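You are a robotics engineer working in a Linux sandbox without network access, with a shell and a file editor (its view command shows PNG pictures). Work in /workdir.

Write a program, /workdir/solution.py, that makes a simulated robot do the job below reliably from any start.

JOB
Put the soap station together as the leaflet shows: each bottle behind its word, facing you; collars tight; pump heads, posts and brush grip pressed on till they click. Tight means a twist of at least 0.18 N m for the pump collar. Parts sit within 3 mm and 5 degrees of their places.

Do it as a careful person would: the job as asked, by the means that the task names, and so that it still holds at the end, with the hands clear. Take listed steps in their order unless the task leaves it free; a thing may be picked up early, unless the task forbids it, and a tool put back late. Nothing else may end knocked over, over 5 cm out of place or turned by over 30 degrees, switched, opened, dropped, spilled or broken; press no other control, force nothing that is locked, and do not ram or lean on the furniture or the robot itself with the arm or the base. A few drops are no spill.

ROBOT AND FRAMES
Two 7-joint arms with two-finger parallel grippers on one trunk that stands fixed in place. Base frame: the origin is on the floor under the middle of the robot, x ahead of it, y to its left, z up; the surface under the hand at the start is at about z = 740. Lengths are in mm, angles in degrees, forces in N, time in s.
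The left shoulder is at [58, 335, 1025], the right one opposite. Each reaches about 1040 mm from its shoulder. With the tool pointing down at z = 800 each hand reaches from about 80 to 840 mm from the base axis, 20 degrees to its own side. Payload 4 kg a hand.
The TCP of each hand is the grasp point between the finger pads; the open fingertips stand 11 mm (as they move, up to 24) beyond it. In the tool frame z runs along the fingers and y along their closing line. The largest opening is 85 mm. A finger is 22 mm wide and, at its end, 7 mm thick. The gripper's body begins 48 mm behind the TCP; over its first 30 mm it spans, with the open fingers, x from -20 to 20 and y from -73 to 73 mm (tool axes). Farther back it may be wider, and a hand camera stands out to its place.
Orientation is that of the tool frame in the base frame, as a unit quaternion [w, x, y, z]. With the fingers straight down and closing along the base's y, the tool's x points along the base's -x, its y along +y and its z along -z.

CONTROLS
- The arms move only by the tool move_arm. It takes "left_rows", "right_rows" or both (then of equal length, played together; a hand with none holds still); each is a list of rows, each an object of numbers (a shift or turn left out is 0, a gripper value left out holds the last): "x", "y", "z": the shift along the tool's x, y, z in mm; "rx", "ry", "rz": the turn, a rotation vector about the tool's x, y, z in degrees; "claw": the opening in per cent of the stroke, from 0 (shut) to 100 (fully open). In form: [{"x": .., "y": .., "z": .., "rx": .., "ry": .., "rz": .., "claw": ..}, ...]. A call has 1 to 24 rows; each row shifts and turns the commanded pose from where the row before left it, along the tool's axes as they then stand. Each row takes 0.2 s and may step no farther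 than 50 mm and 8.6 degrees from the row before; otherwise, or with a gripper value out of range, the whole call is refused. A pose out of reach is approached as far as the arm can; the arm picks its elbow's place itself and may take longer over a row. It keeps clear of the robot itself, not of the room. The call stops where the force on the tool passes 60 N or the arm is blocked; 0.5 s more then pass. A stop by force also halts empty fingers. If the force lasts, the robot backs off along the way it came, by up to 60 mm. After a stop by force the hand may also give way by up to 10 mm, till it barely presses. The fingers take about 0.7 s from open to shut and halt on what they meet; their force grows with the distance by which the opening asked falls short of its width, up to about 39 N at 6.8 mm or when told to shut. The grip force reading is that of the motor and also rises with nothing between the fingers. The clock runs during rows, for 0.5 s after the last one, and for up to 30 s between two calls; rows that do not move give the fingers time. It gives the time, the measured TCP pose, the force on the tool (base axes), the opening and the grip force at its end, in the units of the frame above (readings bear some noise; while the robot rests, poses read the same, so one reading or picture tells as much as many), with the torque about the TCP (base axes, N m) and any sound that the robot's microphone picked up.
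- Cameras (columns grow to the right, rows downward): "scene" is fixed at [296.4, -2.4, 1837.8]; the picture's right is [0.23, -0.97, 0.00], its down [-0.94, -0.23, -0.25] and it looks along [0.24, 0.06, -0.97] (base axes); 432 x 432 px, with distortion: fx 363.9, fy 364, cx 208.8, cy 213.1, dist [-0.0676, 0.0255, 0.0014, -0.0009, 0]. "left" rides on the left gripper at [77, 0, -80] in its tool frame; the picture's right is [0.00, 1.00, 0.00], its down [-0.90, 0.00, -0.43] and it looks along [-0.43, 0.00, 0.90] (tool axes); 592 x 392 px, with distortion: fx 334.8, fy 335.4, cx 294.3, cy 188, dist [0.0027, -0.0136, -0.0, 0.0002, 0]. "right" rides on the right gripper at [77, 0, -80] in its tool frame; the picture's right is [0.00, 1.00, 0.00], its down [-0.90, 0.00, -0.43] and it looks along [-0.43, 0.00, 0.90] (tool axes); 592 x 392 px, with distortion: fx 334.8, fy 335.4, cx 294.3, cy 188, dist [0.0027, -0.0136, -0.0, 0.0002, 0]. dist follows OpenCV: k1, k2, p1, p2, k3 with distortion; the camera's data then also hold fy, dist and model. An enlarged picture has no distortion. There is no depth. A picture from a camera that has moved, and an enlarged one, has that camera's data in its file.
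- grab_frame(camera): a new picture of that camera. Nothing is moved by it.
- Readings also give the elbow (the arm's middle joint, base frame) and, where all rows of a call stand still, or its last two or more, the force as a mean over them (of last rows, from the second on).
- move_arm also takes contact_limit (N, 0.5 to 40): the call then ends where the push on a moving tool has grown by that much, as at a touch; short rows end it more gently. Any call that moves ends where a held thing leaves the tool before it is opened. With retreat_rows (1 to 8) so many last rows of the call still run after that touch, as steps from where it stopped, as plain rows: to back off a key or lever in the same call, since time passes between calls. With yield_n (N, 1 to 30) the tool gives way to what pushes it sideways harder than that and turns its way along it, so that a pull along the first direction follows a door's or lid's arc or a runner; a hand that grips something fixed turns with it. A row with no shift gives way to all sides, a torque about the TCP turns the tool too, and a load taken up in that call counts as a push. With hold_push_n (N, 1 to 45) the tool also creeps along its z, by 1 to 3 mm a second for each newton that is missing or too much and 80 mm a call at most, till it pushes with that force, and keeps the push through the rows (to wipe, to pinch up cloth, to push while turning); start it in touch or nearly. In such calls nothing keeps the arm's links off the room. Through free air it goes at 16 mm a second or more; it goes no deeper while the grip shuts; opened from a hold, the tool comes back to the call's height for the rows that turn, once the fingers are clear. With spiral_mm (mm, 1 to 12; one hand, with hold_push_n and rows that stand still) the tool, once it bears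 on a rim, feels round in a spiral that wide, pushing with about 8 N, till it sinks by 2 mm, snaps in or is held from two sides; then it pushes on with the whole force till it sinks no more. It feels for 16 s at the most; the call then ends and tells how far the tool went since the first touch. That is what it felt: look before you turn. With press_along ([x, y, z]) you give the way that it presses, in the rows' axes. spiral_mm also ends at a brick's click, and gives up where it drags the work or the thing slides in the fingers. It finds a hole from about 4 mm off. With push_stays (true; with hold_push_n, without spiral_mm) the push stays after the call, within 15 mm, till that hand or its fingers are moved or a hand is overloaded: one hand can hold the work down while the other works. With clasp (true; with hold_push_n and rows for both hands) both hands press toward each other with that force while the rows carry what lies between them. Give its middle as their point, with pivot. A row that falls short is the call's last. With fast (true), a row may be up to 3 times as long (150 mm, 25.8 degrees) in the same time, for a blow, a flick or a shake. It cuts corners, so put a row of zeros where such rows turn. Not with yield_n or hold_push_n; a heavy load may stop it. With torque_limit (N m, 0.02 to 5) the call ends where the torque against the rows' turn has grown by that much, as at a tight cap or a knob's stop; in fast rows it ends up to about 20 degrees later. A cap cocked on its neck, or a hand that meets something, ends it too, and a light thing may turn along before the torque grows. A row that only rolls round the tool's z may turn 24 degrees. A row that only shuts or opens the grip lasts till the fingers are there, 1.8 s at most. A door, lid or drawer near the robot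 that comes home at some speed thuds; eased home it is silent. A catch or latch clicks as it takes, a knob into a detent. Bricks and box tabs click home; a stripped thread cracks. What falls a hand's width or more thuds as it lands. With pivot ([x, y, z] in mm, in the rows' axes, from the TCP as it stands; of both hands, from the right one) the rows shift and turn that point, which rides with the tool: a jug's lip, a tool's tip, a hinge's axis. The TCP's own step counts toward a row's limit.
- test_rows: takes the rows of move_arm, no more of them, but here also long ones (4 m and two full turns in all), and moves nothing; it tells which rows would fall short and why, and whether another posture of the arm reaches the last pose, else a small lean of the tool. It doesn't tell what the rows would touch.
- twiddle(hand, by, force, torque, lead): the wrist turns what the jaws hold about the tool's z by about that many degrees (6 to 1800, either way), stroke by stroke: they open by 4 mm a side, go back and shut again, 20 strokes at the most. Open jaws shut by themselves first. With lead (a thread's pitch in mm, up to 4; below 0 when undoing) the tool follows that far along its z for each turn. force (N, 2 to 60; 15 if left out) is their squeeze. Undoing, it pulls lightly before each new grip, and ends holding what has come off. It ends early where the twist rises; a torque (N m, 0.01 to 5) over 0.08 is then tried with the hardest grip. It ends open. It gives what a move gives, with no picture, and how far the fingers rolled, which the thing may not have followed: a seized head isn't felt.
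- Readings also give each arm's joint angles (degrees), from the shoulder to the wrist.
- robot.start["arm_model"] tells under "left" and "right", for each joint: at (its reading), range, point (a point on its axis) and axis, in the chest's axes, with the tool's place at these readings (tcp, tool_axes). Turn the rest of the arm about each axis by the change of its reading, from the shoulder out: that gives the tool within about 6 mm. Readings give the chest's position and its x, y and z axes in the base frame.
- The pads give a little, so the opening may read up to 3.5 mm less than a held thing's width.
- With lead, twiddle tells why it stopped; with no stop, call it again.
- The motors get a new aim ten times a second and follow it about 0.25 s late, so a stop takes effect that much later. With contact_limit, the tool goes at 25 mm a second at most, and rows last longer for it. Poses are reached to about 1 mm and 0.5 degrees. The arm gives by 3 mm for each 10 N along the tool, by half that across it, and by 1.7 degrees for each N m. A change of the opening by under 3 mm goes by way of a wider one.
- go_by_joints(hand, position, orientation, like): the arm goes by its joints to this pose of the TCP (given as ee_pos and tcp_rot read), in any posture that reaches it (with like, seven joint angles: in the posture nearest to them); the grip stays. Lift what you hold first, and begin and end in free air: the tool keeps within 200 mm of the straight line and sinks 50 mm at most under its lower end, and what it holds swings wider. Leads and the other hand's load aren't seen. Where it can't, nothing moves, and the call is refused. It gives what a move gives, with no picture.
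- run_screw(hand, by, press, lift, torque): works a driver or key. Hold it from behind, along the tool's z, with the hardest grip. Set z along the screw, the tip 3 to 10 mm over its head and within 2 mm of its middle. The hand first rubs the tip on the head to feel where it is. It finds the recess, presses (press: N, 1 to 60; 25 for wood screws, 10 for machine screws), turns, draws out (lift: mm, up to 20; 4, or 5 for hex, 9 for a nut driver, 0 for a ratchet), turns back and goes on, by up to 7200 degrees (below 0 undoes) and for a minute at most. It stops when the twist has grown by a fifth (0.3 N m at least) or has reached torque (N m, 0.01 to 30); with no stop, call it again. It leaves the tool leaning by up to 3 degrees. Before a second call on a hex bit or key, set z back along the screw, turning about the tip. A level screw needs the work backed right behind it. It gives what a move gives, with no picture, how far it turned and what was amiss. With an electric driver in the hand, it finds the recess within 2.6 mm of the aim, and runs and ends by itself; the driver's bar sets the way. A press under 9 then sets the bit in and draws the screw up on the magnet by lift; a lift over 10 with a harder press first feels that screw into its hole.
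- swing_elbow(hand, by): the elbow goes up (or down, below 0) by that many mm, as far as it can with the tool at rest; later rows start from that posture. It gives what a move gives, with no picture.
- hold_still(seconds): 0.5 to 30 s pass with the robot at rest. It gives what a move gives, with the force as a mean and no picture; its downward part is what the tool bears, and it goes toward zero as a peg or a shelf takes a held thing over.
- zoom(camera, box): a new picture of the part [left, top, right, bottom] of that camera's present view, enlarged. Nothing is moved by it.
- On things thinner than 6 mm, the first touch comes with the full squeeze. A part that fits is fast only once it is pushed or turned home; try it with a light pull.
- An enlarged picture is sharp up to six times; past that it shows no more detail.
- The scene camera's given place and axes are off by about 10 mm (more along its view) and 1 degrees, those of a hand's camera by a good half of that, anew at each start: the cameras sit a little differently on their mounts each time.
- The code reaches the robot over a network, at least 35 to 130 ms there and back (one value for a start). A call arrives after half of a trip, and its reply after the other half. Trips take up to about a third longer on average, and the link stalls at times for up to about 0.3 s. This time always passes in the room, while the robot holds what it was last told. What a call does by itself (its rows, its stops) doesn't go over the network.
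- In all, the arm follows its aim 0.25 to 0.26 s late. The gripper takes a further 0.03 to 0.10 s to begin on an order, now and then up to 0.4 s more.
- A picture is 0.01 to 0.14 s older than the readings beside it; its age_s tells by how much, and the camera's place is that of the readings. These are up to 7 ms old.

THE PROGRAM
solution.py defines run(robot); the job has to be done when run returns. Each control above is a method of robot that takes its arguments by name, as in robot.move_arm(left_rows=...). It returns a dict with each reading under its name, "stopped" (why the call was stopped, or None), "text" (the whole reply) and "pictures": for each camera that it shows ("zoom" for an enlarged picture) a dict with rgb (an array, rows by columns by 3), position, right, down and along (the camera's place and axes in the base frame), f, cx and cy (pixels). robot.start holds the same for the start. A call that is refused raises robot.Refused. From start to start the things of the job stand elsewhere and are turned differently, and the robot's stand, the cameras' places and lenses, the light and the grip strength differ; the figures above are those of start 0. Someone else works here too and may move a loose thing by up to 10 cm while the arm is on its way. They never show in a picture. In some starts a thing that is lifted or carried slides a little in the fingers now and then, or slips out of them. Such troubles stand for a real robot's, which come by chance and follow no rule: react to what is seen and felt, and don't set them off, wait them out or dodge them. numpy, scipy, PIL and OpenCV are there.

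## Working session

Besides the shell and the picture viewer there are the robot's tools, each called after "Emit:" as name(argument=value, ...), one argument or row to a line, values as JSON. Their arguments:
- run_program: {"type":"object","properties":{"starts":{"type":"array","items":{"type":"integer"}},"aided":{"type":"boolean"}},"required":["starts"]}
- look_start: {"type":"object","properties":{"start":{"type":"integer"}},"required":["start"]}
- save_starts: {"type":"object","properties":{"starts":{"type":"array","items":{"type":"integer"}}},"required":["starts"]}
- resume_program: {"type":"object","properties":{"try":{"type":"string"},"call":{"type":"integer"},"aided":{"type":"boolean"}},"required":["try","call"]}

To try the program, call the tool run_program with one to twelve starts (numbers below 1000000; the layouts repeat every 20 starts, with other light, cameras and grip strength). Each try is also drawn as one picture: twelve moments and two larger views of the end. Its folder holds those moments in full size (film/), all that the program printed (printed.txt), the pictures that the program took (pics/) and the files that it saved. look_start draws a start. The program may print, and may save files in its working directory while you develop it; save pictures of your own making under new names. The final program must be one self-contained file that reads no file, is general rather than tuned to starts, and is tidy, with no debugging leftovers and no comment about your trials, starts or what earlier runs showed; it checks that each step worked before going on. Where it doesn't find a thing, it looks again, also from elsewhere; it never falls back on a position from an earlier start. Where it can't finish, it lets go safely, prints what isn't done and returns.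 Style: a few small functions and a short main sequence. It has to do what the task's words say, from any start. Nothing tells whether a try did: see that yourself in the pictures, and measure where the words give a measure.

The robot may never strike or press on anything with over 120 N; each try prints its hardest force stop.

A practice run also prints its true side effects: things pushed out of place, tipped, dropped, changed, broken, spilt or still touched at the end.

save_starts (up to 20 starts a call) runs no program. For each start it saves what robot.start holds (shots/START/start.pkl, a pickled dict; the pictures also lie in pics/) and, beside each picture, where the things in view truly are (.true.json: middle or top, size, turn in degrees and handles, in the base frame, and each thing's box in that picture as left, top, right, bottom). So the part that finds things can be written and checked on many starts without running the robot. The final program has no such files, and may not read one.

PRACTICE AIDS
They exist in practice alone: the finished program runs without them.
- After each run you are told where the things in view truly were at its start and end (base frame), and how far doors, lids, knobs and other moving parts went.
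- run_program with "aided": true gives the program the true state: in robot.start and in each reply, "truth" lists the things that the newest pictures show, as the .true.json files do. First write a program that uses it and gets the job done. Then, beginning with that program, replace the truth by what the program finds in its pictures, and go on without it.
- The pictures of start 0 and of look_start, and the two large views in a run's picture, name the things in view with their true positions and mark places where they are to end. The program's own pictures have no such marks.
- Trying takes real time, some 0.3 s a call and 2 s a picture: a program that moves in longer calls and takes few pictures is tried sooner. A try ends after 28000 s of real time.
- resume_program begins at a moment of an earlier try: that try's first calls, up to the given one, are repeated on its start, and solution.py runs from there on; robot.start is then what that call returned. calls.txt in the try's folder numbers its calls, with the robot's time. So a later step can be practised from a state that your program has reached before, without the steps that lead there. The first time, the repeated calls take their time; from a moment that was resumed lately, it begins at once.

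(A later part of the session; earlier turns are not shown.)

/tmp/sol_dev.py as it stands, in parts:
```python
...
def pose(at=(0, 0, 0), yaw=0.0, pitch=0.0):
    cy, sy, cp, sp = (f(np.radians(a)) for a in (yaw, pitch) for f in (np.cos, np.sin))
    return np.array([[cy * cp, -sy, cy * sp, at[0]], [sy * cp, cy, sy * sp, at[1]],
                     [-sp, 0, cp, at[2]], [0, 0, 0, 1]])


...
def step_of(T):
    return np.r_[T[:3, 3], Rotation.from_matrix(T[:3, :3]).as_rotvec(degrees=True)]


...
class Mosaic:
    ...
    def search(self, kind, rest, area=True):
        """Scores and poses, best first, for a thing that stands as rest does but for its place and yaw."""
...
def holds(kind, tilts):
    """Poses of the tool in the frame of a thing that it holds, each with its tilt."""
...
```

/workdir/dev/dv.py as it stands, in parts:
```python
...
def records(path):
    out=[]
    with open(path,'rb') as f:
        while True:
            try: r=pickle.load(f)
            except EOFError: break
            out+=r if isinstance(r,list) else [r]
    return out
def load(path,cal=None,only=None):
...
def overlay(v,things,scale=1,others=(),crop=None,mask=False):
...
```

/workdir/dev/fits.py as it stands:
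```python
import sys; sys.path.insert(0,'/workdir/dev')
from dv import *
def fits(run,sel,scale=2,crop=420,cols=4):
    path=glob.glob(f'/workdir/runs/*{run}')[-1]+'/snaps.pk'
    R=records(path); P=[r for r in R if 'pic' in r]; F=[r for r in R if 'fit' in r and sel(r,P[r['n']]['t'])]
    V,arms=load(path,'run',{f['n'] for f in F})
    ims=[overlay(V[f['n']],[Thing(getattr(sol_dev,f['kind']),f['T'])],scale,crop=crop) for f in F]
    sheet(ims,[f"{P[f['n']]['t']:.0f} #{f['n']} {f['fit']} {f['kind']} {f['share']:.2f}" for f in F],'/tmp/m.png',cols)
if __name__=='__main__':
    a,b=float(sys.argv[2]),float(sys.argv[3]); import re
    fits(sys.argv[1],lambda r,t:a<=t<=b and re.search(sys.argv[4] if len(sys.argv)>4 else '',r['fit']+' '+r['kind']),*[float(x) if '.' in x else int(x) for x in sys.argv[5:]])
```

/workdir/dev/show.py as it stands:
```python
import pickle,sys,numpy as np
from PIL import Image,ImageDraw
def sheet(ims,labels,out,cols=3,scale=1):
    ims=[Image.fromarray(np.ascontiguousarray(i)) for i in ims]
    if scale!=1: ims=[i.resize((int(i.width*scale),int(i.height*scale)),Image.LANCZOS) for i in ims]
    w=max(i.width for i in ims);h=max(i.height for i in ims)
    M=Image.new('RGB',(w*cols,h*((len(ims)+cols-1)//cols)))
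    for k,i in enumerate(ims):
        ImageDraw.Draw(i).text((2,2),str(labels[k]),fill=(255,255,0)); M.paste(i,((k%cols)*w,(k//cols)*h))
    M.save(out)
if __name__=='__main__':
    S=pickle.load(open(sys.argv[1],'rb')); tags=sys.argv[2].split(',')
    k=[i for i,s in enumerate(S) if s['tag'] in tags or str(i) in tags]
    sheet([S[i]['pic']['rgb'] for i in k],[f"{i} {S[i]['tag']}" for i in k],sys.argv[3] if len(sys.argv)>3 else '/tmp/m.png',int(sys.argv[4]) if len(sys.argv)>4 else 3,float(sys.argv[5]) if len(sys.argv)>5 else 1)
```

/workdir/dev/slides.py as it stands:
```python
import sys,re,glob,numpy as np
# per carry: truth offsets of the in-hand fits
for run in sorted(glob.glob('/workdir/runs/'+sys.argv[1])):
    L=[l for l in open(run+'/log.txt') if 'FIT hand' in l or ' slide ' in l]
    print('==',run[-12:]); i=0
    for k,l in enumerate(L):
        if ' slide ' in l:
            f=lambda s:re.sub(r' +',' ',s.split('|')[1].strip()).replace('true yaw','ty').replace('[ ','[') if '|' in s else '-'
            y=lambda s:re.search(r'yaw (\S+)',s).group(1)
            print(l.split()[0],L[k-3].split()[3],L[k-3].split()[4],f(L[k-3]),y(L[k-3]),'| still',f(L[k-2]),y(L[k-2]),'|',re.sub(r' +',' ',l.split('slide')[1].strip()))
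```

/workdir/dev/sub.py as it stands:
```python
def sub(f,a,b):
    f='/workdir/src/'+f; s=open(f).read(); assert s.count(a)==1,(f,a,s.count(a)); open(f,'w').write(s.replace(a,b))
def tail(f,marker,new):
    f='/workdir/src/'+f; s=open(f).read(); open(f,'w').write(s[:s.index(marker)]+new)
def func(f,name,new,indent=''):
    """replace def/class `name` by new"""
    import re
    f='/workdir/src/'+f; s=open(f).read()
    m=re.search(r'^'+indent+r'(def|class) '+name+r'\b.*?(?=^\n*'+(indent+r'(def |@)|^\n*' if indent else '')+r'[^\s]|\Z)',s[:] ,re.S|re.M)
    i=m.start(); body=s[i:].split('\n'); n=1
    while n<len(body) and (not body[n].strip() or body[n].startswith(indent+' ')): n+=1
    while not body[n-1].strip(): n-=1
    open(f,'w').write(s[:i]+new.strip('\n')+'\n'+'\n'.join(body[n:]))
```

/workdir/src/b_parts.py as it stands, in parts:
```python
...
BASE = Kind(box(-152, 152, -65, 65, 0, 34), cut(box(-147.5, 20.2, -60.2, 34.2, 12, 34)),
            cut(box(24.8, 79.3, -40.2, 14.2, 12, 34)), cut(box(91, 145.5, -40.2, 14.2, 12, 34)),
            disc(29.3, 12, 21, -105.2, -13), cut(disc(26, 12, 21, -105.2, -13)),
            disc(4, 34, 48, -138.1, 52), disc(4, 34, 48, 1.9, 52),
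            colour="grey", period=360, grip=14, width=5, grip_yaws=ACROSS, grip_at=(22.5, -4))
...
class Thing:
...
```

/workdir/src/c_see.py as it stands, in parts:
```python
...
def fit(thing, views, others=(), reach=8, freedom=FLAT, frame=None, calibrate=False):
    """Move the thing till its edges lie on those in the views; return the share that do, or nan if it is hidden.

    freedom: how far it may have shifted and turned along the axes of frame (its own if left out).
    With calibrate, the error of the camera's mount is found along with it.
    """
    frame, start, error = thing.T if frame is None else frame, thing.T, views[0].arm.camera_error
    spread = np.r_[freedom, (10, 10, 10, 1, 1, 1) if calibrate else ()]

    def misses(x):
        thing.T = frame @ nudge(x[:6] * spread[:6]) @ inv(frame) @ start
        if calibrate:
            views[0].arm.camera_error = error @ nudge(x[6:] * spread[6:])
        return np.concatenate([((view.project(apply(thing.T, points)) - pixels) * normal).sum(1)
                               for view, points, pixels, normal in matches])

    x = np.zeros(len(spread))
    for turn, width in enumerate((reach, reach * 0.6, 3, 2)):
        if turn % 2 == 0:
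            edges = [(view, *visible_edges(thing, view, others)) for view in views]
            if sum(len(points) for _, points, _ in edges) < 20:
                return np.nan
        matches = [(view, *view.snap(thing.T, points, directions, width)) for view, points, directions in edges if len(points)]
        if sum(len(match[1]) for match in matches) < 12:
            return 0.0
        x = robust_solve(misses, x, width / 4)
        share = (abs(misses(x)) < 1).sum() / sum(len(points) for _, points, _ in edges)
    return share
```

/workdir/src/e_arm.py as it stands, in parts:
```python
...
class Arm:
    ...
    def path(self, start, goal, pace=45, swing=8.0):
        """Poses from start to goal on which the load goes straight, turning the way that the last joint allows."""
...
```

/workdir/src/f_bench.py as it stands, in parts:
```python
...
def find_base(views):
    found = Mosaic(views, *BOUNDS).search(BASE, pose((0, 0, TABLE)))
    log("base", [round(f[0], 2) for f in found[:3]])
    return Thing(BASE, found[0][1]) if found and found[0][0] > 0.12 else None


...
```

```bash
cd /workdir && python dev/slides.py '016_start*' | awk '/==/ || /tilt ([3-9]|[1-9][0-9])/ || ($NF>5.5)' | cut -c1-210; for x in "70 668 700" "71 296 338" "72 290 337"; do set -- $x; echo == $1; python dev/lg.py 016_start$1 $2 $3 'in hand against' | grep -v 'touch [0-9][0-9] \|touch [4-9] '; done
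```

```text
== /016_start62
== /016_start64
== /016_start65
208 GRIP 0.73 off [0.7 -0.9 -1.2] ty 172.00 tilt 0 -4.6 | still off [1. 0.4 -1.4] ty -157.00 tilt 0 26.5 | [-2.8 -0. 1.2 0. 3.8 0. ] 0.64 0.91 7.07
== /016_start66
== /016_start67
125 GRATE 0.64 off [0.8 0.5 -1.3] ty 165.00 tilt 0 165.5 | still off [-0.2 0.7 2.5] ty 88.00 tilt 0 88.3 | [-0.1 0.1 3.4 -0. 0.4 -0. ] 0.31 0.71 6.72
200 GRIP 0.85 off [0.7 -0.7 -3.1] ty 67.00 tilt 0 -0.8 | still off [0.3 0.1 -1. ] ty 35.00 tilt 3 -31.5 | [-0.7 -0.1 1.2 0. -1. 0.1] 0.70 0.78 1.69
== /016_start69
== /016_start70
674 POST 0.83 off [-3.7 0.6 -0.6] ty 85.00 tilt 0 -0.1 | still off [-3.1 -1.4 -0.8] ty 118.00 tilt 1 33.2 | [-0.1 0.1 1.1 -0.2 2.9 -0.7] 0.68 0.91 9.01
== /016_start71
== /016_start72
== /016_start73
357 TEAL 0.83 off [-0.9 -0.9 -0.8] ty -54.00 tilt 0 -53.4 | still off [-0.9 -0.7 2. ] ty -88.00 tilt 0 -87.2 | [-0.3 0.1 3.2 0.1 0.2 -0.5] 0.53 0.76 6.38
680 HEAD 0.90 off [-0.4 -0.9 -0.2] ty -74.00 tilt 0 -73.7 | still off [-0.9 0.1 -0. ] ty -83.00 tilt 0 -86.9 | [ 0.4 0.4 -0.3 -0.1 -0.7 -3.4] 0.66 0.91 7.19
== /016_start76
== /016_start79
== 70
674 FIT hand POST 0.68 [578.9 13.6 860.2] yaw 33.2 tilt 2.6 | off [-3.1 -1.4 -0.8] true yaw 118.00 tilt 1
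674 FIT hand POST 0.91 [580.8 14.7 859.2] yaw 33.9 tilt 0.5 | off [-1.2 -0.3 -1.8] true yaw 118.00 tilt 1
674 slide [-0.1 0.1 1.1 -0.2 2.9 -0.7] 0.68 0.91 9.01
674 SLID
674 FIT refit BASE 0.69 [530.1 13.6 764. ] yaw -86.4 tilt 0.0 | off [-0.9 -0.4 0. ] true yaw -86.00 tilt 0
677 r [577.9 13.4 889.7] F [0.4 0.5 0. ] w 14.50 ["TOUCH's line, as far along as the tool got"]
677 touch 0 [-0.5 1.1 13.2]
679 r [578.1 13.2 889.6] F [1.2 0.5 0.6] w 14.50 ["TOUCH's line, as far along as the tool got"]
679 touch 1 [0.3 1.2 13.1]
682 r [578.4 13.9 889.7] F [0.5 1.4 0.4] w 14.50 ["TOUCH's line, as far along as the tool got"]
682 touch 2 [-0.5 1. 13.2]
687 touch 3 [-0.6 3. -1.1]
699 FIT seated POST 0.45 [581.9 15.5 833.1] yaw 33.6 tilt 0.8 | off [-80.1 38.5 85.1] true yaw -22.00 tilt 90
699 off its seat [-0.6 0.1 0.1 -0.4 0.7 -0. ] [44.5]
699 LOST POST
== 71
296 l [495.2 -47.4 894.3] F [0. -0.1 0.1] w 25.00 ["TOUCH's line, as far along as the tool got"]
298 l [496.9 -47.9 892.6] F [-0.3 -0.1 -0.2] w 25.00 ["TOUCH's line, as far along as the tool got"]
301 l [498.4 -50.2 892.4] F [-1.2 0.1 0. ] w 25.00 ["TOUCH's line, as far along as the tool got"]
304 l [494.7 -49.8 892.2] F [3.1 -0.7 -0.4] w 25.00 ["TOUCH's line, as far along as the tool got"]
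307 l [493.1 -49.1 894.7] F [0. 0.4 0.9] w 25.00 ["TOUCH's line, as far along as the tool got"]
310 l [493.6 -49. 895.1] F [-0.2 -0.5 -0.2] w 25.00 ["TOUCH's line, as far along as the tool got"]
312 l [494.9 -46.7 892.2] F [0.2 0.4 0.2] w 25.00 ["TOUCH's line, as far along as the tool got"]
315 l [495.9 -51.6 891.7] F [-0.8 -0.4 0.4] w 25.00 ["TOUCH's line, as far along as the tool got"]
318 l [497.5 -49.4 891.7] F [-0.4 -0.2 -0.4] w 25.00 ["TOUCH's line, as far along as the tool got"]
321 l [495.5 -49.1 891.6] F [1.8 0. 0.1] w 25.00 ["TOUCH's line, as far along as the tool got"]
324 l [495.3 -46.6 891.9] F [1.7 -0.9 0. ] w 25.00 ["TOUCH's line, as far along as the tool got"]
328 FIT seated TEAL 0.20 [496.8 -49.6 806.7] yaw -87.1 tilt 1.1 | off [-4.2 79.4 25.7] true yaw 93.00 tilt 116
328 off its seat [-0.2 -0.8 -0.3 -1.1 -0. -0.2] [20.5]
337 FIT seated TEAL 0.29 [497. -50.6 808.1] yaw -87.0 tilt 1.2 | off [-4. 78.4 27.1] true yaw 93.00 tilt 116
337 off its seat [-0.2 -0.4 1.1 -0.8 1. -0.2] [29.1]
337 LOST TEAL
== 72
292 l [526.2 -156.2 893.4] F [0.6 0.7 0.1] w 25.50 ["TOUCH's line, as far along as the tool got"]
296 l [526.9 -154.8 893.1] F [1.2 -0.9 0.6] w 25.50 ["TOUCH's line, as far along as the tool got"]
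298 l [525.1 -154.7 893.2] F [0.4 -0.5 -0.5] w 25.50 ["TOUCH's line, as far along as the tool got"]
302 l [522.3 -157.4 892.5] F [0.5 3. 1.2] w 25.50 ["TOUCH's line, as far along as the tool got"]
305 l [522.8 -157.3 892.7] F [0.5 2.4 0.4] w 25.50 ["TOUCH's line, as far along as the tool got"]
307 l [523.6 -157.2 892.6] F [0.2 0.5 -1. ] w 26.30 ["TOUCH's line, as far along as the tool got"]
310 l [526.4 -157.9 892.3] F [0.8 1. 0.9] w 26.30 ["TOUCH's line, as far along as the tool got"]
313 l [526.4 -157.9 892.6] F [1.4 2.7 -1.1] w 26.30 ["TOUCH's line, as far along as the tool got"]
317 l [526.4 -156.1 892.5] F [1.2 -0.6 0.1] w 25.80 ["TOUCH's line, as far along as the tool got"]
320 l [523.4 -157.5 892.7] F [0.2 2.7 1.5] w 25.80 ["TOUCH's line, as far along as the tool got"]
323 l [525.5 -156.1 892.4] F [-0.1 0.1 0.4] w 25.80 ["TOUCH's line, as far along as the tool got"]
327 FIT seated TEAL 0.29 [530.8 -155.5 807.8] yaw -93.0 tilt 1.9 | off [-44.2 2.5 7.8] true yaw -91.00 tilt 90
327 off its seat [0.7 0.3 0.9 -1.2 -1.5 0.5] [29.2]
336 FIT seated TEAL 0.26 [529.8 -156.3 807.3] yaw -94.9 tilt 1.4 | off [-45.2 1.7 7.3] true yaw -91.00 tilt 90
336 off its seat [1.4 0.1 0.3 -0.4 -1.3 -1.4] [25.6]
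336 LOST TEAL
```

```bash
cd /workdir && for x in "71 255 292" "72 250 290"; do set -- $x; echo == $1; python dev/lg.py 016_start$1 $2 $3 'in hand against|TOUCH' ; done; V=1 python dev/lg.py 016_start70 681 690; for s in 62 64 65 66 67 70 71 72 73; do echo == $s; K='STEP|touch' python dev/lg.py 016_start$s | awk '{ if ($2=="STEP") printf "%s %s:", $3,$4; else if ($2=="touch") {gsub(/\]/,"",$NF); printf " %s", $NF} else next; } $2=="STEP"{printf ""} END{print ""}' | sed -e 's/\([0-9.]\)\([a-zA-Z]\)/\1 | \2/g' -e 's/sponge //g; s/HANDS /H/g; s/DISHES /D/g'; done
```

```text
== 71
258 FIT refit TEAL 0.68 [468. 274.8 795. ] yaw -87.8 tilt 0.0 | off [-0. 1.8 0. ] true yaw -89.00 tilt 0
262 FIT hand TEAL 0.86 [468.6 275.6 794.2] yaw -88.3 tilt 0.1 | off [0.6 2.6 -0.8] true yaw -89.00 tilt 0
269 FIT hand TEAL 0.81 [496.5 -48.3 840.5] yaw -87.8 tilt 0.2 | off [0.5 1.7 -0.5] true yaw -89.00 tilt 0
269 FIT hand TEAL 0.81 [495.9 -47.4 838.6] yaw -88.6 tilt 1.0 | off [-0.1 2.6 -2.4] true yaw -89.00 tilt 0
269 slide [-1.7 0.1 2. -0.4 0.7 0.8] 0.81 0.81 3.12
269 FIT refit BASE 0.82 [503.1 68.9 764. ] yaw -86.8 tilt 0.0 | off [0.1 1.9 0. ] true yaw -87.00 tilt 0
272 touch 0 [-0.9 1.5 22.2]
274 touch 1 [-0.4 0.5 21.9]
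276 touch 2 [-1.5 1.3 22.3]
279 touch 3 [0.1 1.5 21.8]
282 touch 4 [0. 3.8 21.6]
285 touch 5 [-2.2 2.3 22.6]
287 touch 6 [-0.2 2.9 21.4]
290 touch 7 [-2.6 -0.4 22.6]
== 72
251 FIT refit TEAL 0.62 [467.1 220.2 795. ] yaw 72.0 tilt 0.0 | off [0.1 -0.8 0. ] true yaw 74.00 tilt 0
255 FIT hand TEAL 0.88 [465.9 220.3 793.4] yaw 73.3 tilt 0.6 | off [-1.1 -0.7 -1.6] true yaw 74.00 tilt 0
265 FIT hand TEAL 0.82 [527.8 -155.3 842.4] yaw -92.6 tilt 1.0 | off [2.8 0.7 -1.6] true yaw -92.00 tilt 0
265 FIT hand TEAL 0.84 [526.9 -155.6 843.2] yaw -91.6 tilt 1.0 | off [1.9 0.4 -0.8] true yaw -92.00 tilt 0
265 slide [0.9 0.1 -1.1 -0. -0.1 -1.1] 0.82 0.84 2.58
265 FIT refit BASE 0.75 [549.5 -39. 764. ] yaw -93.5 tilt 0.0 | off [1.5 0. 0. ] true yaw -94.00 tilt 0
268 touch 0 [0.1 -0. 21.3]
269 touch 1 [0.6 0.5 21.3]
272 touch 2 [-0. -2. 22.2]
275 touch 3 [-1.6 0.6 21.3]
278 touch 4 [0.1 -0.6 21.5]
280 touch 5 [-0.2 1.1 21.5]
283 touch 6 [1.4 -0.6 21.2]
286 touch 7 [-1. 0.4 20.6]
289 touch 8 [-0.7 -0.3 20.3]
682 r [578.4 13.9 889.7] F [0.5 1.4 0.4] w 14.50 j [37 42 7 76 -6 51 4] ["TOUCH's line, as far along as the tool got"]
682 move [577.1 13.6 866. ] err [6.2 0.3 -22.9 -0. -0.3 0.3]
682 touch 2 [-0.5 1. 13.2]
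684 r [575.1 13.5 891.7] F [-0.3 -0.3 0. ] w 14.50 j [37 41 7 77 -6 50 4]
684 move [576.6 14.1 891.7] err [-1.6 -0.3 -0.4 -0.4 0.2 -0.2]
687 r [577.7 15.5 875.4] F [-1.9 -2.2 11.3] w 14.50 j [37 42 6 78 -6 48 4]
687 move [576.6 14.1 865.5] err [3.7 -0.7 -9.3 0. 0.1 -0.2]
687 touch 3 [-0.6 3. -1.1]
689 r [579.2 16.3 874.9] F [-0.4 -1.3 21.9] w 14.50 j [37 42 6 78 -6 46 4]
689 move [576.6 14.1 865. ] err [5.4 -0.5 -9. 0.1 1. -0.2]
689 touch 4 [2.3 4.8 -1.5]
690 r [579.6 16.4 874.9] F [2.3 2.4 17.6] w 14.50 j [37 43 6 78 -6 47 4]
690 move [577.6 15.1 877. ] err [1.9 -0. 2.5 -0. 0.5 0.2]
== 62
grate: -0.2 | divider: 20.1  20.4 20.5 20.6  19.6 -1.3 | brush head: 0.9 | brush grip: 8.4 0.9 | Hbottle: -0.3 | Dbottle: 0.4 | Dinsert: 0.8 | Hinsert: 0.5 | Dcollar: 8.9 7.6 1.4 | Hcollar: Dpump: 6.4 0.6 | Hpump: 5.7 0.5 | left post: right post: -0.3 | cloth rail: 13.6 13.6 13.5 0.4
== 64
 0.1 | grate: 0.3 | divider: 0.3 | brush head: 0.4 | brush grip:
== 65
grate: 0.2 | divider: 22.5 0.5 | brush head: 0.2 | brush grip: 0.9 | Hbottle: 0.4 | Dbottle: 0.3 | Dinsert: 0.5 | Hinsert: 0.1 | Dcollar: 0.1 | Hcollar: 9.1 6.3 0.6 | Dpump:  0.7 | Hpump: 6.8 0.4 | left post: -0.2 | right post: 0.7 | cloth rail: 0.5
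== 66
grate: 0.1 | divider: -0.5 | brush head: -0.1 | brush grip: 1.2 | Hbottle: -0.4 | Dbottle: 22.1 21.5 22.2  22.1 0.6 | Dinsert: -0.1 | Hinsert: -0.5 | Dcollar: -0.1 | Hcollar: 7.4 0.9 | Dpump: 7.1 1.5 | Hpump: 5.7 0.4 | left post: 0.1 | right post: -0.9 | cloth rail: 0.6
== 67
grate: 0.6 | divider: brush head: 0.3 | brush grip: 2.8 | Hbottle: 0.5 | Dbottle: 0.2 | Dinsert: 0.1 | Hinsert: -0.3 | Dcollar: 1.4 | Hcollar: 9.8 9.8 9.8 9.8 9.1 9.3 9.4 0.7 | Dpump: 9.6 1.3 | Hpump: 11.3 0.6 | left post: -0.4 | right post: -0.3 | cloth rail: 1.4
== 70
grate: 0.3 | divider: 21.9 -0.3 | brush head: brush grip: 0.8 | Hbottle: -0.1 | Dbottle: -0.2 | Dinsert: Hinsert: 0.2 | Dcollar: 10.1 1.3 | Hcollar: 0.6 | Dpump: 9.3 1.1 | Hpump: 5.9 0.5 | left post: 0.3 | right post: 13.2 13.1 13.2 -1.1 -1.5 -1.6 -9.7
== 71
grate: 0.2 | divider: -0.3 | brush head: -0.7 | brush grip: 9.3 Hbottle: 0.5 | Dbottle: 22.2 21.9 22.3 21.8 21.6 22.6 21.4 22.6 21.1 22.8 21.1 20.9 20.7 23.2 23.6 20.7 20.2 20.2 20.1 20.4
== 72
grate: 21.9 20.9 21.7 21.6 20.4 21.2 divider: 0.2 | brush head: 0.1 | brush grip: 1.5 | Hbottle: 0.2 | Dbottle: 21.3 21.3 22.2 21.3 21.5 21.5 21.2 20.6 20.3 20.1 19.9  19.3 19.5 19.4 19.1 19.4 19.3 19.5 19.1
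== 73
 0.3 0.3 | grate: 0.2 | divider: 21.5 21.3 0.4 | brush head: 0.1 | brush grip: 9.7 0.7 | Hbottle: 0.1 | Dbottle: -0.2 | Dinsert: -0.5 | Hinsert: 0.1 | Dcollar: 8.6 8.2 0.4 | Hcollar: 8.8 7.4 0.4 | Dpump: 11.3 11.2 11.2 0.2 | Hpump: 5.5 left post: 30.9 26.6 13.6 | right post: -0.3 | cloth rail: 0.2
```

```bash
cd /workdir && V=1 python dev/lg.py 016_start64 232 310 'move|in hand|picture|every row' | cut -c1-170 | sed 's/ j \[[^]]*\]//' | awk 'NR<14 || /FIT|LOST|PLAN/';  V=1 python dev/lg.py 016_start76 125 170 'move|in hand|picture|every row' | sed 's/ j \[[^]]*\]//' | cut -c1-170 | awk 'NR<14 || /FIT|LOST|PLAN/'; python dev/lg.py 016_start73 690 725 'in hand|TOUCH'
```

```text
232 r [520.5 2.8 829.8] F [-0.7 -0.3 0.7] w 60.20
232 FIT seated BRUSH 0.78 [520.7 2.4 775.6] yaw 10.2 tilt 0.2 | off [0.7 0.4 1.6] true yaw 168.00 tilt 0
232 off its seat [-0.6 -0. 1.6 0.1 -0.2 -0. ] [77.8]
232 STEP brush grip
232 PLAN GRIP right 0.27 tilt -0.00 winds 154.29 145.60 cramp 0.02 0.12
236 r [521.7 3.5 910.1] F [-0.4 0.3 0. ] w 51.90
239 r [376.8 -350.3 907.3] F [0.1 0.3 0.8] w 51.90
241 r [379. -347.9 810.1] F [1.1 -1. -0.1] w 51.90
241 FIT refit GRIP 0.55 [378.7 -349.2 756. ] yaw 3.0 tilt 0.0 | off [0.7 0.8 0. ] true yaw 74.00 tilt 0
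242 r [377.8 -348.7 798.8] F [0.1 -0.9 0. ] w 51.90
244 r [378.4 -348.8 771.3] F [-0.2 0.4 0.5] w 51.90
246 r [378.2 -349.2 771.2] F [-0.2 1.1 -0.3] w 35.70
246 FIT hand GRIP 0.77 [377.9 -349.1 754.9] yaw 2.9 tilt 2.7 | off [-0.1 0.9 -1.1] true yaw 74.00 tilt 0
250 LOST GRIP
258 FIT again 1.00 GRIP 0.10 [444.3 -184. 902.2] yaw 25.1 tilt 0.4 | off [101.3 164. 146.2] true yaw 140.00 tilt 180
258 FIT again 0.08 GRIP 0.39 [349.4 -339.6 756. ] yaw -0.1 tilt 0.0 | off [6.4 8.4 0. ] true yaw 140.00 tilt 180
258 FIT again 0.07 GRIP 0.42 [566.1 -288.5 756. ] yaw -0.1 tilt 0.0 | off [223.1 59.5 0. ] true yaw 140.00 tilt 180
271 FIT again 1.00 GRIP 0.16 [446.7 -184. 902.2] yaw 25.1 tilt 0.4 | off [103.7 164. 146.2] true yaw 140.00 tilt 180
271 FIT again 0.34 GRIP 0.53 [341.8 -343.9 756. ] yaw -2.7 tilt 0.0 | off [-1.2 4.1 0. ] true yaw 140.00 tilt 180
271 PLAN GRIP right 0.62 tilt -15.00 winds 160.93 106.01 cramp 0.11 0.12
283 FIT refit GRIP 0.32 [343.5 -344.8 756. ] yaw -2.7 tilt 0.0 | off [0.5 3.2 0. ] true yaw 140.00 tilt 180
283 LOST GRIP
292 FIT again 1.00 GRIP 0.36 [342.6 -344.7 756. ] yaw -2.8 tilt 0.0 | off [-0.4 3.3 0. ] true yaw 140.00 tilt 180
292 FIT again 0.26 GRIP 0.39 [341.5 -340.3 756. ] yaw -0.0 tilt 0.0 | off [-1.5 7.7 0. ] true yaw 140.00 tilt 180
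292 FIT again 0.16 GRIP 0.34 [243. -426.2 756. ] yaw 0.0 tilt 0.0 | off [-100. -78.2 0. ] true yaw 140.00 tilt 180
292 FIT again 0.13 GRIP 0.33 [244.4 -396.2 756. ] yaw 0.0 tilt 0.0 | off [-98.6 -48.2 0. ] true yaw 140.00 tilt 180
304 FIT again 1.00 GRIP 0.43 [343.4 -346.4 756. ] yaw -4.0 tilt 0.0 | off [0.4 1.6 0. ] true yaw 140.00 tilt 180
304 FIT again 0.25 GRIP 0.45 [339.3 -345.3 756. ] yaw -1.2 tilt 0.0 | off [-3.7 2.7 0. ] true yaw 140.00 tilt 180
304 FIT again 0.10 GRIP 0.32 [223.2 -609.5 756. ] yaw 0.0 tilt 0.0 | off [-119.8 -261.5 0. ] true yaw 140.00 tilt 180
304 FIT again 0.09 GRIP 0.24 [157.7 -615.7 756. ] yaw -0.0 tilt 0.0 | off [-185.3 -267.7 0. ] true yaw 140.00 tilt 180
130 l [503.5 79.5 920.2] F [-0.7 0.4 0. ] w 52.40
132 l [489.8 6.7 911.3] F [0.4 0.3 -0.3] w 52.40
133 l [486.7 6.6 806.7] F [-0.2 -0.1 0.6] w 52.40
133 FIT refit GRIP 0.62 [489.6 6. 756. ] yaw -4.5 tilt 0.0 | off [1.6 0. 0. ] true yaw -120.00 tilt 0
134 l [488.9 6.1 800.8] F [0.1 -0.4 -0.2] w 52.40
136 l [489.8 6.3 773.6] F [0.1 0.7 -0.7] w 52.40
137 l [489.7 6.3 773.5] F [-0.9 -0.1 0.5] w 35.90
137 FIT hand GRIP 0.94 [490.5 8.2 753.6] yaw -4.2 tilt 1.8 | off [1.5 2.2 -2.4] true yaw -120.00 tilt 0
139 l [489.3 6.2 920.9] F [0.2 0.2 -0.4] w 35.90
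141 l [423.4 135.1 921.4] F [0.3 -0.4 0.4] w 0.10 ['heard: thud', 'the held thing left the tool; the commanded pose is now the measured one']
141 LOST GRIP
142 l [422.4 135.3 959.9] F [0. 0.4 1. ] w 84.10
143 l [405.3 104.6 970.6] F [0.3 0.9 0.7] w 84.60
148 FIT again 1.00 GRIP 0.17 [424.7 135.6 904. ] yaw -4.3 tilt 0.2 | off [16.7 -111.4 146. ] true yaw -92.00 tilt 90
148 FIT again 0.31 GRIP 0.46 [408.8 245. 756. ] yaw 0.3 tilt 0.0 | off [0.8 -2. -2. ] true yaw -92.00 tilt 90
148 FIT again 0.10 GRIP 0.44 [426.1 237.8 756. ] yaw 0.0 tilt 0.0 | off [18.1 -9.2 -2. ] true yaw -92.00 tilt 90
148 FIT again 0.08 GRIP 0.34 [329.9 253.7 756. ] yaw -0.1 tilt 0.0 | off [-78.1 6.7 -2. ] true yaw -92.00 tilt 90
159 FIT again 1.00 GRIP 0.13 [422.6 135. 904. ] yaw -4.3 tilt 0.2 | off [14.6 -112. 146. ] true yaw -92.00 tilt 90
159 FIT again 0.33 GRIP 0.43 [408.8 245.5 756. ] yaw 0.1 tilt 0.0 | off [0.8 -1.5 -2. ] true yaw -92.00 tilt 90
159 FIT again 0.18 GRIP 0.22 [239.7 -139.9 756. ] yaw 0.0 tilt 0.0 | off [-168.3 -386.9 -2. ] true yaw -92.00 tilt 90
159 FIT again 0.14 GRIP 0.26 [241.7 -89.6 756. ] yaw 0.0 tilt 0.0 | off [-166.3 -336.6 -2. ] true yaw -92.00 tilt 90
696 FIT refit POST 0.87 [594.8 -372.8 811. ] yaw -3.1 tilt 0.0 | off [-1.2 -0.8 0. ] true yaw 92.00 tilt 0
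701 FIT hand POST 0.78 [593.2 -372.3 809.9] yaw -3.3 tilt 0.9 | off [-1.8 0.7 -1.1] true yaw 92.00 tilt 0
709 FIT hand POST 0.60 [567.4 102.1 863.4] yaw 52.5 tilt 0.6 | off [-1.6 -0.9 16.4] true yaw 147.00 tilt 1
709 FIT hand POST 0.74 [567.8 102.2 861.5] yaw 52.8 tilt 1.6 | off [-1.2 -0.8 14.5] true yaw 147.00 tilt 1
709 slide [-1.7 0.2 1.6 -0.1 2.3 -0.3] 0.60 0.74 5.43
709 FIT refit BASE 0.64 [521. -43. 764.] yaw -87.5 tilt 0.0 | off [-1. -1. 0.] true yaw -88.00 tilt 0
711 touch 0 [4.3 2.8 30.9]
714 touch 1 [3.7 3.3 26.6]
718 touch 2 [0.7 0.5 13.6]
720 FIT seated POST 0.90 [567.2 98.3 834.3] yaw 52.5 tilt 0.7 | off [-1.8 0.3 1.3] true yaw 147.00 tilt 0
720 off its seat [0.5 0.9 1.3 0.5 0.5 -0. ] [90.4]
720 STEP right post
720 PLAN POST right 0.15 tilt -0.00 winds 166.53 157.12 cramp 0.02 0.02
```

```bash
cd /workdir && cat > dev/pics.py <<'E'
import sys; sys.path.insert(0,'/workdir/dev')
from dv import *
# pics.py cols scale run:t0:t1 ... -> /tmp/m.png raw pictures
cols,scale=int(sys.argv[1]),float(sys.argv[2]); ims=[];names=[]
for a in sys.argv[3:]:
    run,t0,t1=a.split(':'); P=[r for r in records(glob.glob(f'/workdir/runs/*{run}')[-1]+'/snaps.pk') if 'pic' in r]
    for i,r in enumerate(P):
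        if float(t0)<=r['t']<=float(t1): ims.append(cv2.resize(r['pic']['rgb'],None,fx=scale,fy=scale,interpolation=cv2.INTER_AREA if scale<1 else cv2.INTER_CUBIC)); names.append(f"{run[-2:]} t{r['t']:.0f} #{i}")
sheet(ims,names,'/tmp/m.png',cols)
E
python dev/pics.py 4 0.75 016_start64:236:284 016_start76:128:152 016_start69:0:20
```

```text
(no output)
```

View /tmp/m.png

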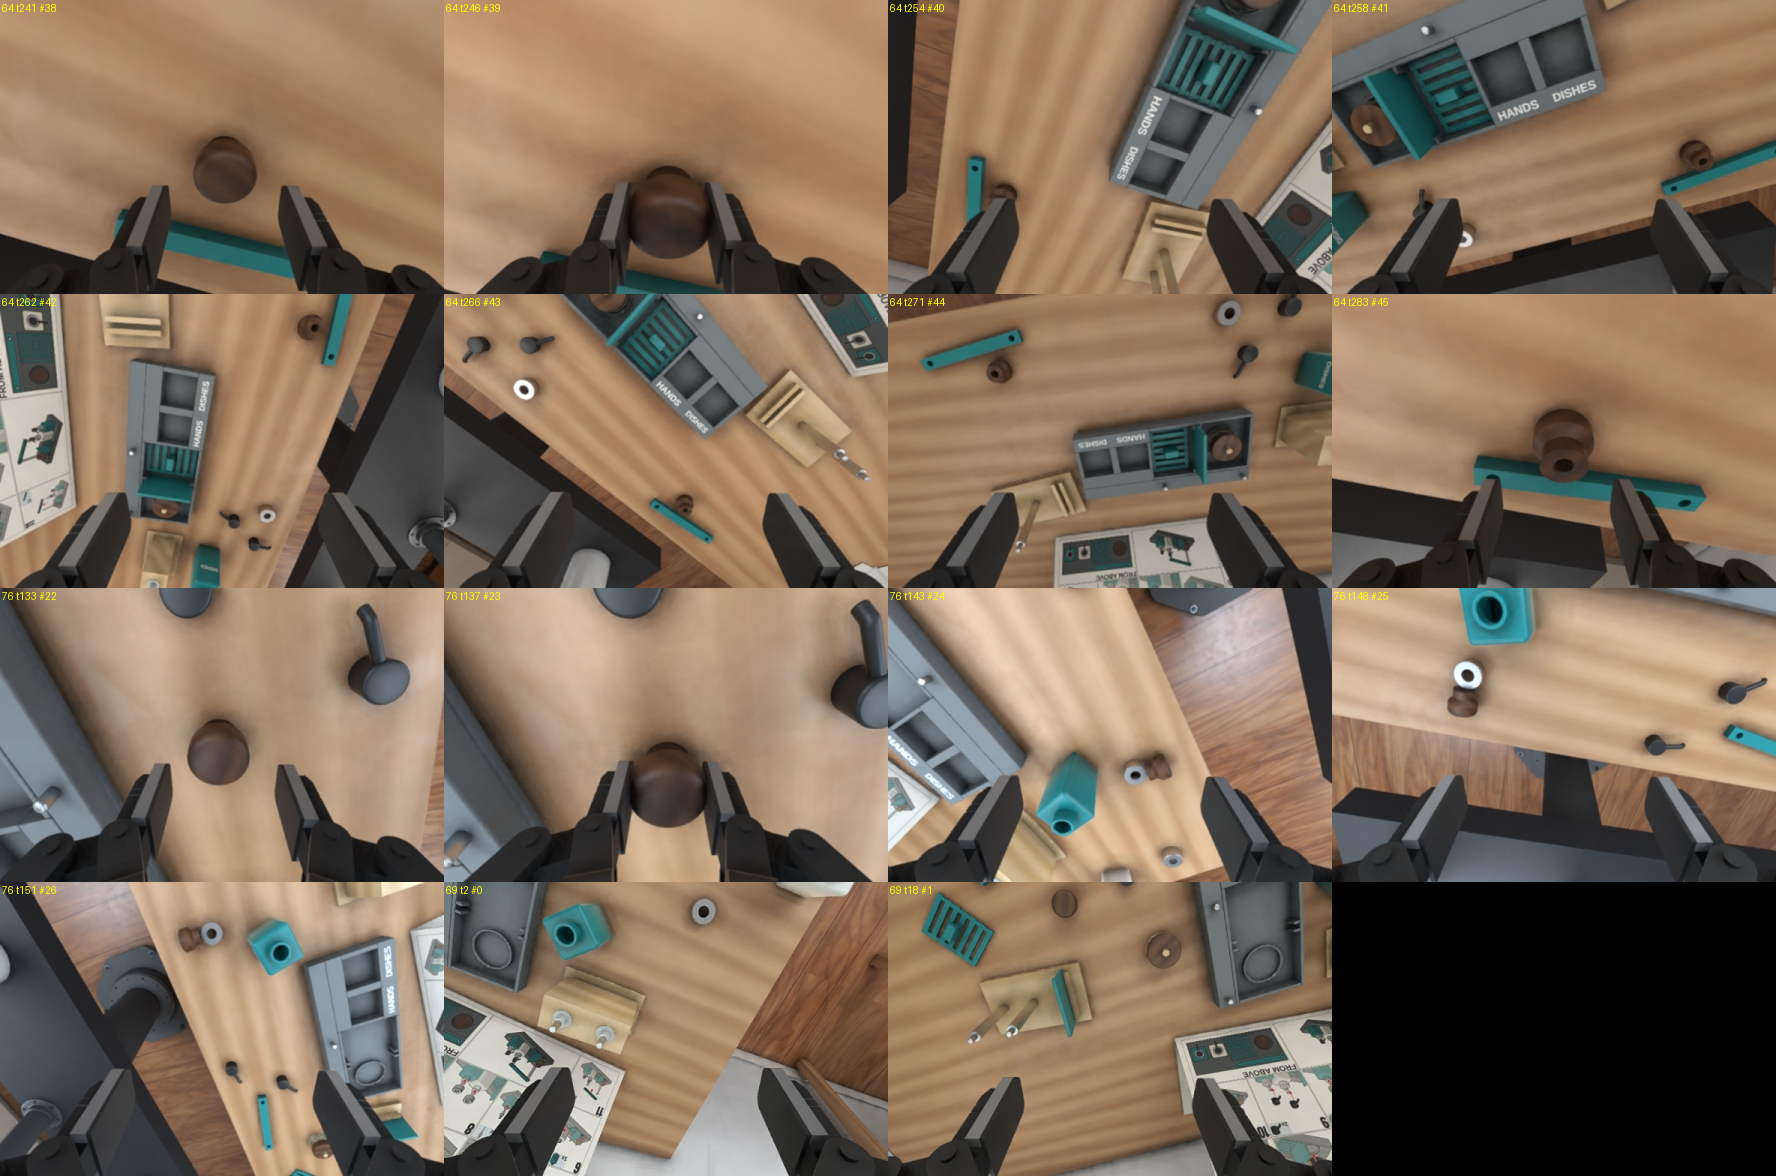

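```bash
cd /workdir
cat > /tmp/a.py <<'E'
import sys; sys.path.insert(0,'/workdir/dev')
from dv import *
V,arms=load('/workdir/runs/016_start79/snaps.pk','run')
b=Thing(BASE,pose((718.5,35.3,740),90))
sheet([overlay(v,[b],0.75) for v in V],[f'{i} {v.side}' for i,v in enumerate(V)],'/tmp/m.png',4)
E
python /tmp/a.py; grep -h calibrate runs/01[36]_*/log.txt | tr -s ' ' | cut -c1-110; grep -h "FIT.*\(TEAL\|WHITE\)" runs/01[36]_*/log.txt | python -c "
import sys,re,collections,numpy as np
D=collections.defaultdict(list)
for l in sys.stdin:
    m=re.search(r'FIT (\w+) (\w+) (\S+) \[(.*?)\] yaw (\S+).*true yaw (\S+) tilt (\S+)',l)
    if m and int(m[7])<3: D[m[1],m[2],'high' if float(m[4].split()[2])>800 else 'table'].append((float(m[5])-float(m[6])+45)%90-45)
for k,v in sorted(D.items()): print(k,len(v),'mean %.2f sd %.2f max %.1f'%(np.mean(v),np.std(v),np.abs(v).max()))"
```

```text
 35 calibrate left [84.5 84.6 84.5] [ 5.7 3.5 9.7 -0. -0.4 0.2] [623.9 30.5 740. -0. -0. -90. ]
 69 calibrate right [80.8 80.6 80.7] [ 2. -4.2 -0.4 -0.3 -0.2 0.4] [622.1 31.3 740. 0. 0. -90. ]
 33 calibrate left [82.6 82.4 82.5] [ 0.3 -0.3 6.1 0.1 -0. 0.1] [554.4 12.9 740. -0. -0. -92.6]
 68 calibrate right [84. 84.4 84.3] [-1. 5.3 16. -0.2 -0.3 -0.4] [553.8 11.3 740. -0. -0. -92.6]
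 48 calibrate left [82.5 82.5 82.6] [ 1.1 -2.6 -0.3 0.1 -0.2 -0.8] [549.8 113.8 740. 0. 0. 79. ]
 87 calibrate right [83.2 83.2 83.4] [ 2.3 3.4 -4.7 -0.1 0.2 -0. ] [549.9 115.7 740. 0. 0. 78.9]
 33 calibrate left [71.3 71.6 71.2] [ 0.7 0.4 13.6 -0. -0.5 0.3] [471.4 58.6 740. -0. -0. -91.6]
 66 calibrate right [73.2 72.9 73.1] [-1.9 2.8 -9.5 -0. -0.7 -0.1] [472.2 58.2 740. -0. -0. -91.6]
 48 calibrate left [81.9 82. 82.2] [-4.5 -1.9 -7.8 0.3 -0.7 0.3] [522.4 -19.5 740. -0. -0. -90.1]
 81 calibrate right [81.4 81.5 81.4] [ 1.3 3.1 -9.5 0.2 0.5 -0.1] [523.6 -19.5 740. -0. -0. -90. ]
 35 calibrate left [77.6 77.7 77.9] [-6.2 -0.9 0.8 -0.2 -0.1 0.2] [533.3 -64.1 740. 0. 0. 91.1]
 70 calibrate right [83. 82.7 83. ] [-1.8 -0.2 3.2 0.8 0.1 -0.2] [532.8 -62.1 740. 0. 0. 91.1]
 33 calibrate left [83.5 83.6 83.6] [ 2.9 -2.5 0.9 -0.3 -0.1 -0.1] [597.8 -48.9 740. -0. -0. -93.4]
 68 calibrate right [82.5 82.6 82.5] [ 0.1 1.5 9.1 -0. 0.2 -0.7] [598.3 -47. 740. -0. -0. -93.4]
 33 calibrate left [84. 84.2 84.1] [ 1.3 4.6 -0.4 -0.4 -0. 0.2] [618.8 53.2 740. 0. 0. -88.1]
 70 calibrate right [82.9 83. 82.8] [ 4.6 -1.3 6.3 -0.3 -0.2 0.2] [619. 55.4 740. 0. 0. -88.1]
 45 calibrate left [83.3 83.4 83.2] [ 8. -0.2 -8.4 0.1 0.2 -0.2] [613.8 -0.3 740. -0. -0. -91.7]
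 80 calibrate right [82.9 82.9 82.7] [-4.7 4.4 -2.1 -0.2 0.1 0.1] [613.7 1.3 740. -0. -0. -91.7]
 33 calibrate left [58.3 83.6 83.7] [-3. 8. -5.9 -0.4 -0. 0.2] [531.9 13.9 740. 0. 0. -86.5]
 68 calibrate right [83.8 83.9 84. ] [-0.7 -3.3 2. -0. -0. 0.2] [530.4 13.8 740. 0. 0. -86.5]
 34 calibrate left [82.6 82.9 82.8] [ 2.7 -4.1 1. 0.1 -0.4 -0.1] [502.9 67.8 740. 0. 0. -86.8]
 70 calibrate right [80.5 80.6 80.4] [ 7.8 -0.9 -1.3 -0. -0.4 -0.2] [501.7 66.9 740. 0. 0. -86.8]
 32 calibrate left [82.3 82.5 82.4] [0.1 4.3 8.5 0.1 0.1 0.1] [548.7 -40.2 740. -0. -0. -93.9]
 67 calibrate right [81.1 81.4 81.4] [-2.7 6.9 -1.2 -0.4 0.7 -0.3] [547.4 -39. 740. -0. -0. -93.9]
 31 calibrate left [78.7 79. 78.7] [ 1.4 1.1 10.3 -0.3 -0.4 -0.2] [562. -41.1 740. 0. 0. 93.3]
 66 calibrate right [73.4 74.2 74.6] [-4. -4. -0.1 0.1 -0.2 -0.2] [560.8 -41.7 740. 0. 0. 93.4]
 46 calibrate left [78.1 78.2 78.3] [-1.9 1.6 -2.8 -0.2 -0. -0.3] [636.8 -0.1 740. 0. 0. 91.2]
 80 calibrate right [73.4 73.5 73.9] [ 3.2 -4.2 5.7 -0.2 0.5 -0.1] [636.3 1. 740. 0. 0. 91.3]
 35 calibrate left [41.2 55.2 57.7] [-1.3 2. -6.6 -1.4 0. -0.2] [718.5 35.3 740. 0. 0. 90. ]
('hand', 'TEAL', 'high') 24 mean -0.05 sd 0.74 max 1.4
('hand', 'TEAL', 'table') 12 mean -0.13 sd 0.67 max 1.3
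('hand', 'WHITE', 'high') 24 mean 0.01 sd 0.35 max 0.7
('hand', 'WHITE', 'table') 12 mean -0.12 sd 0.40 max 0.6
('refit', 'TEAL', 'high') 29 mean -0.23 sd 0.79 max 1.4
('refit', 'TEAL', 'table') 12 mean -0.26 sd 0.99 max 2.0
('refit', 'WHITE', 'high') 29 mean -0.30 sd 0.65 max 1.7
('refit', 'WHITE', 'table') 12 mean -0.20 sd 0.35 max 0.6
('seated', 'TEAL', 'high') 10 mean -0.15 sd 0.68 max 1.4
('seated', 'WHITE', 'high') 12 mean 0.19 sd 0.35 max 0.7
('survey', 'TEAL', 'table') 14 mean -0.54 sd 0.66 max 2.1
('survey', 'WHITE', 'table') 14 mean -0.23 sd 0.41 max 0.9
```

View /tmp/m.png

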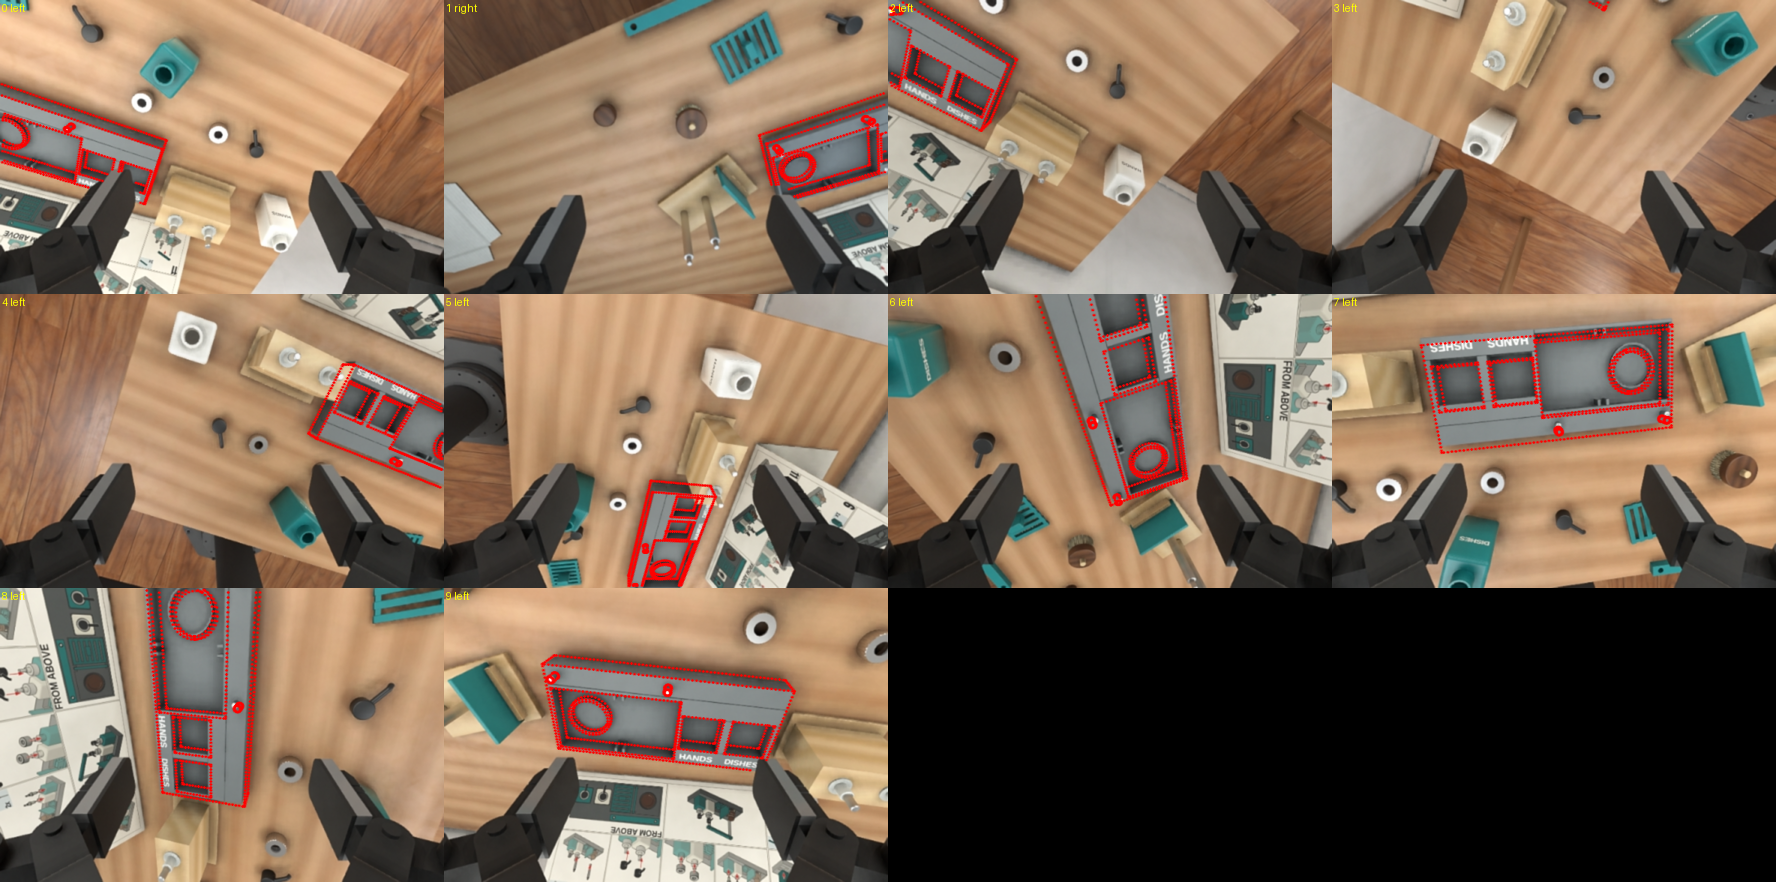

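```bash
cd /workdir && python - <<'E'
import sys; sys.path.insert(0,'dev')
from sub import *
sub('c_see.py','for turn, width in enumerate((reach, reach * 0.6, 3, 2)):','for turn, width in enumerate(np.geomspace(reach, 2, 4 if reach < 12 else 6)):')
E
cat > /tmp/a.py <<'E'
import sys; sys.path.insert(0,'/workdir/dev')
from dv import *
V,arms=load('/workdir/runs/016_start79/snaps.pk')
L=[v for v in V if v.side=='left']
for vs,name in ((L,'all'),(L[-4:],'centre')):
    arms['left'].camera_error=np.eye(4)
    b=find_base(vs); print(name,step_of(b.T))
    for reach in (24,12,12,4):
        t=time.time(); s=fit(b,vs,reach=reach,calibrate=True); print(reach,round(s,2),step_of(b.T),step_of(arms['left'].camera_error),round(time.time()-t,1))
E
python /tmp/a.py; python dev/fits.py 016_start71 250 270 "TEAL" 2 640 4 && cp /tmp/m.png /tmp/m1.png && python dev/fits.py 016_start72 245 266 "TEAL" 2 640 4 && python -c "
from PIL import Image
a,b=Image.open('/tmp/m1.png'),Image.open('/tmp/m.png'); im=Image.new('RGB',(1920,a.height+b.height)); im.paste(a,(0,0)); im.paste(b,(0,a.height)); im.resize((im.width*7//8,im.height*7//8),Image.LANCZOS).save('/tmp/m.png')"
```

```text
base [np.float64(0.15), np.float64(0.14), np.float64(0.13)]
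all [708.  36. 740.   0.   0.  92.]
24 0.48 [717.05  34.78 740.     0.     0.    90.74] [-1.38 -0.8  -7.01 -1.59  0.05 -0.22] 1.0
12 0.82 [722.51  35.64 740.     0.     0.    90.09] [-0.6   8.49 -5.68 -0.9  -0.09 -0.37] 0.8
12 0.82 [722.51  35.64 740.     0.     0.    90.09] [-0.59  8.52 -5.69 -0.9  -0.09 -0.37] 0.9
4 0.82 [722.51  35.64 740.     0.     0.    90.09] [-0.6   8.51 -5.68 -0.9  -0.09 -0.37] 0.6
base [np.float64(0.15), np.float64(0.14), np.float64(0.11)]
centre [722.  42. 740.   0.   0.  90.]
24 0.87 [722.51  35.85 740.     0.     0.    90.23] [ 0.21  7.87 -6.01 -1.03 -0.21 -0.56] 0.5
12 0.87 [722.52  35.9  740.     0.     0.    90.35] [ 0.05  7.8  -6.02 -1.04 -0.17 -0.66] 0.6
12 0.87 [722.52  35.91 740.     0.     0.    90.38] [ 0.03  7.79 -6.02 -1.04 -0.16 -0.7 ] 0.5
4 0.87 [722.52  35.92 740.     0.     0.    90.39] [ 0.    7.8  -6.01 -1.04 -0.15 -0.7 ] 0.3
```

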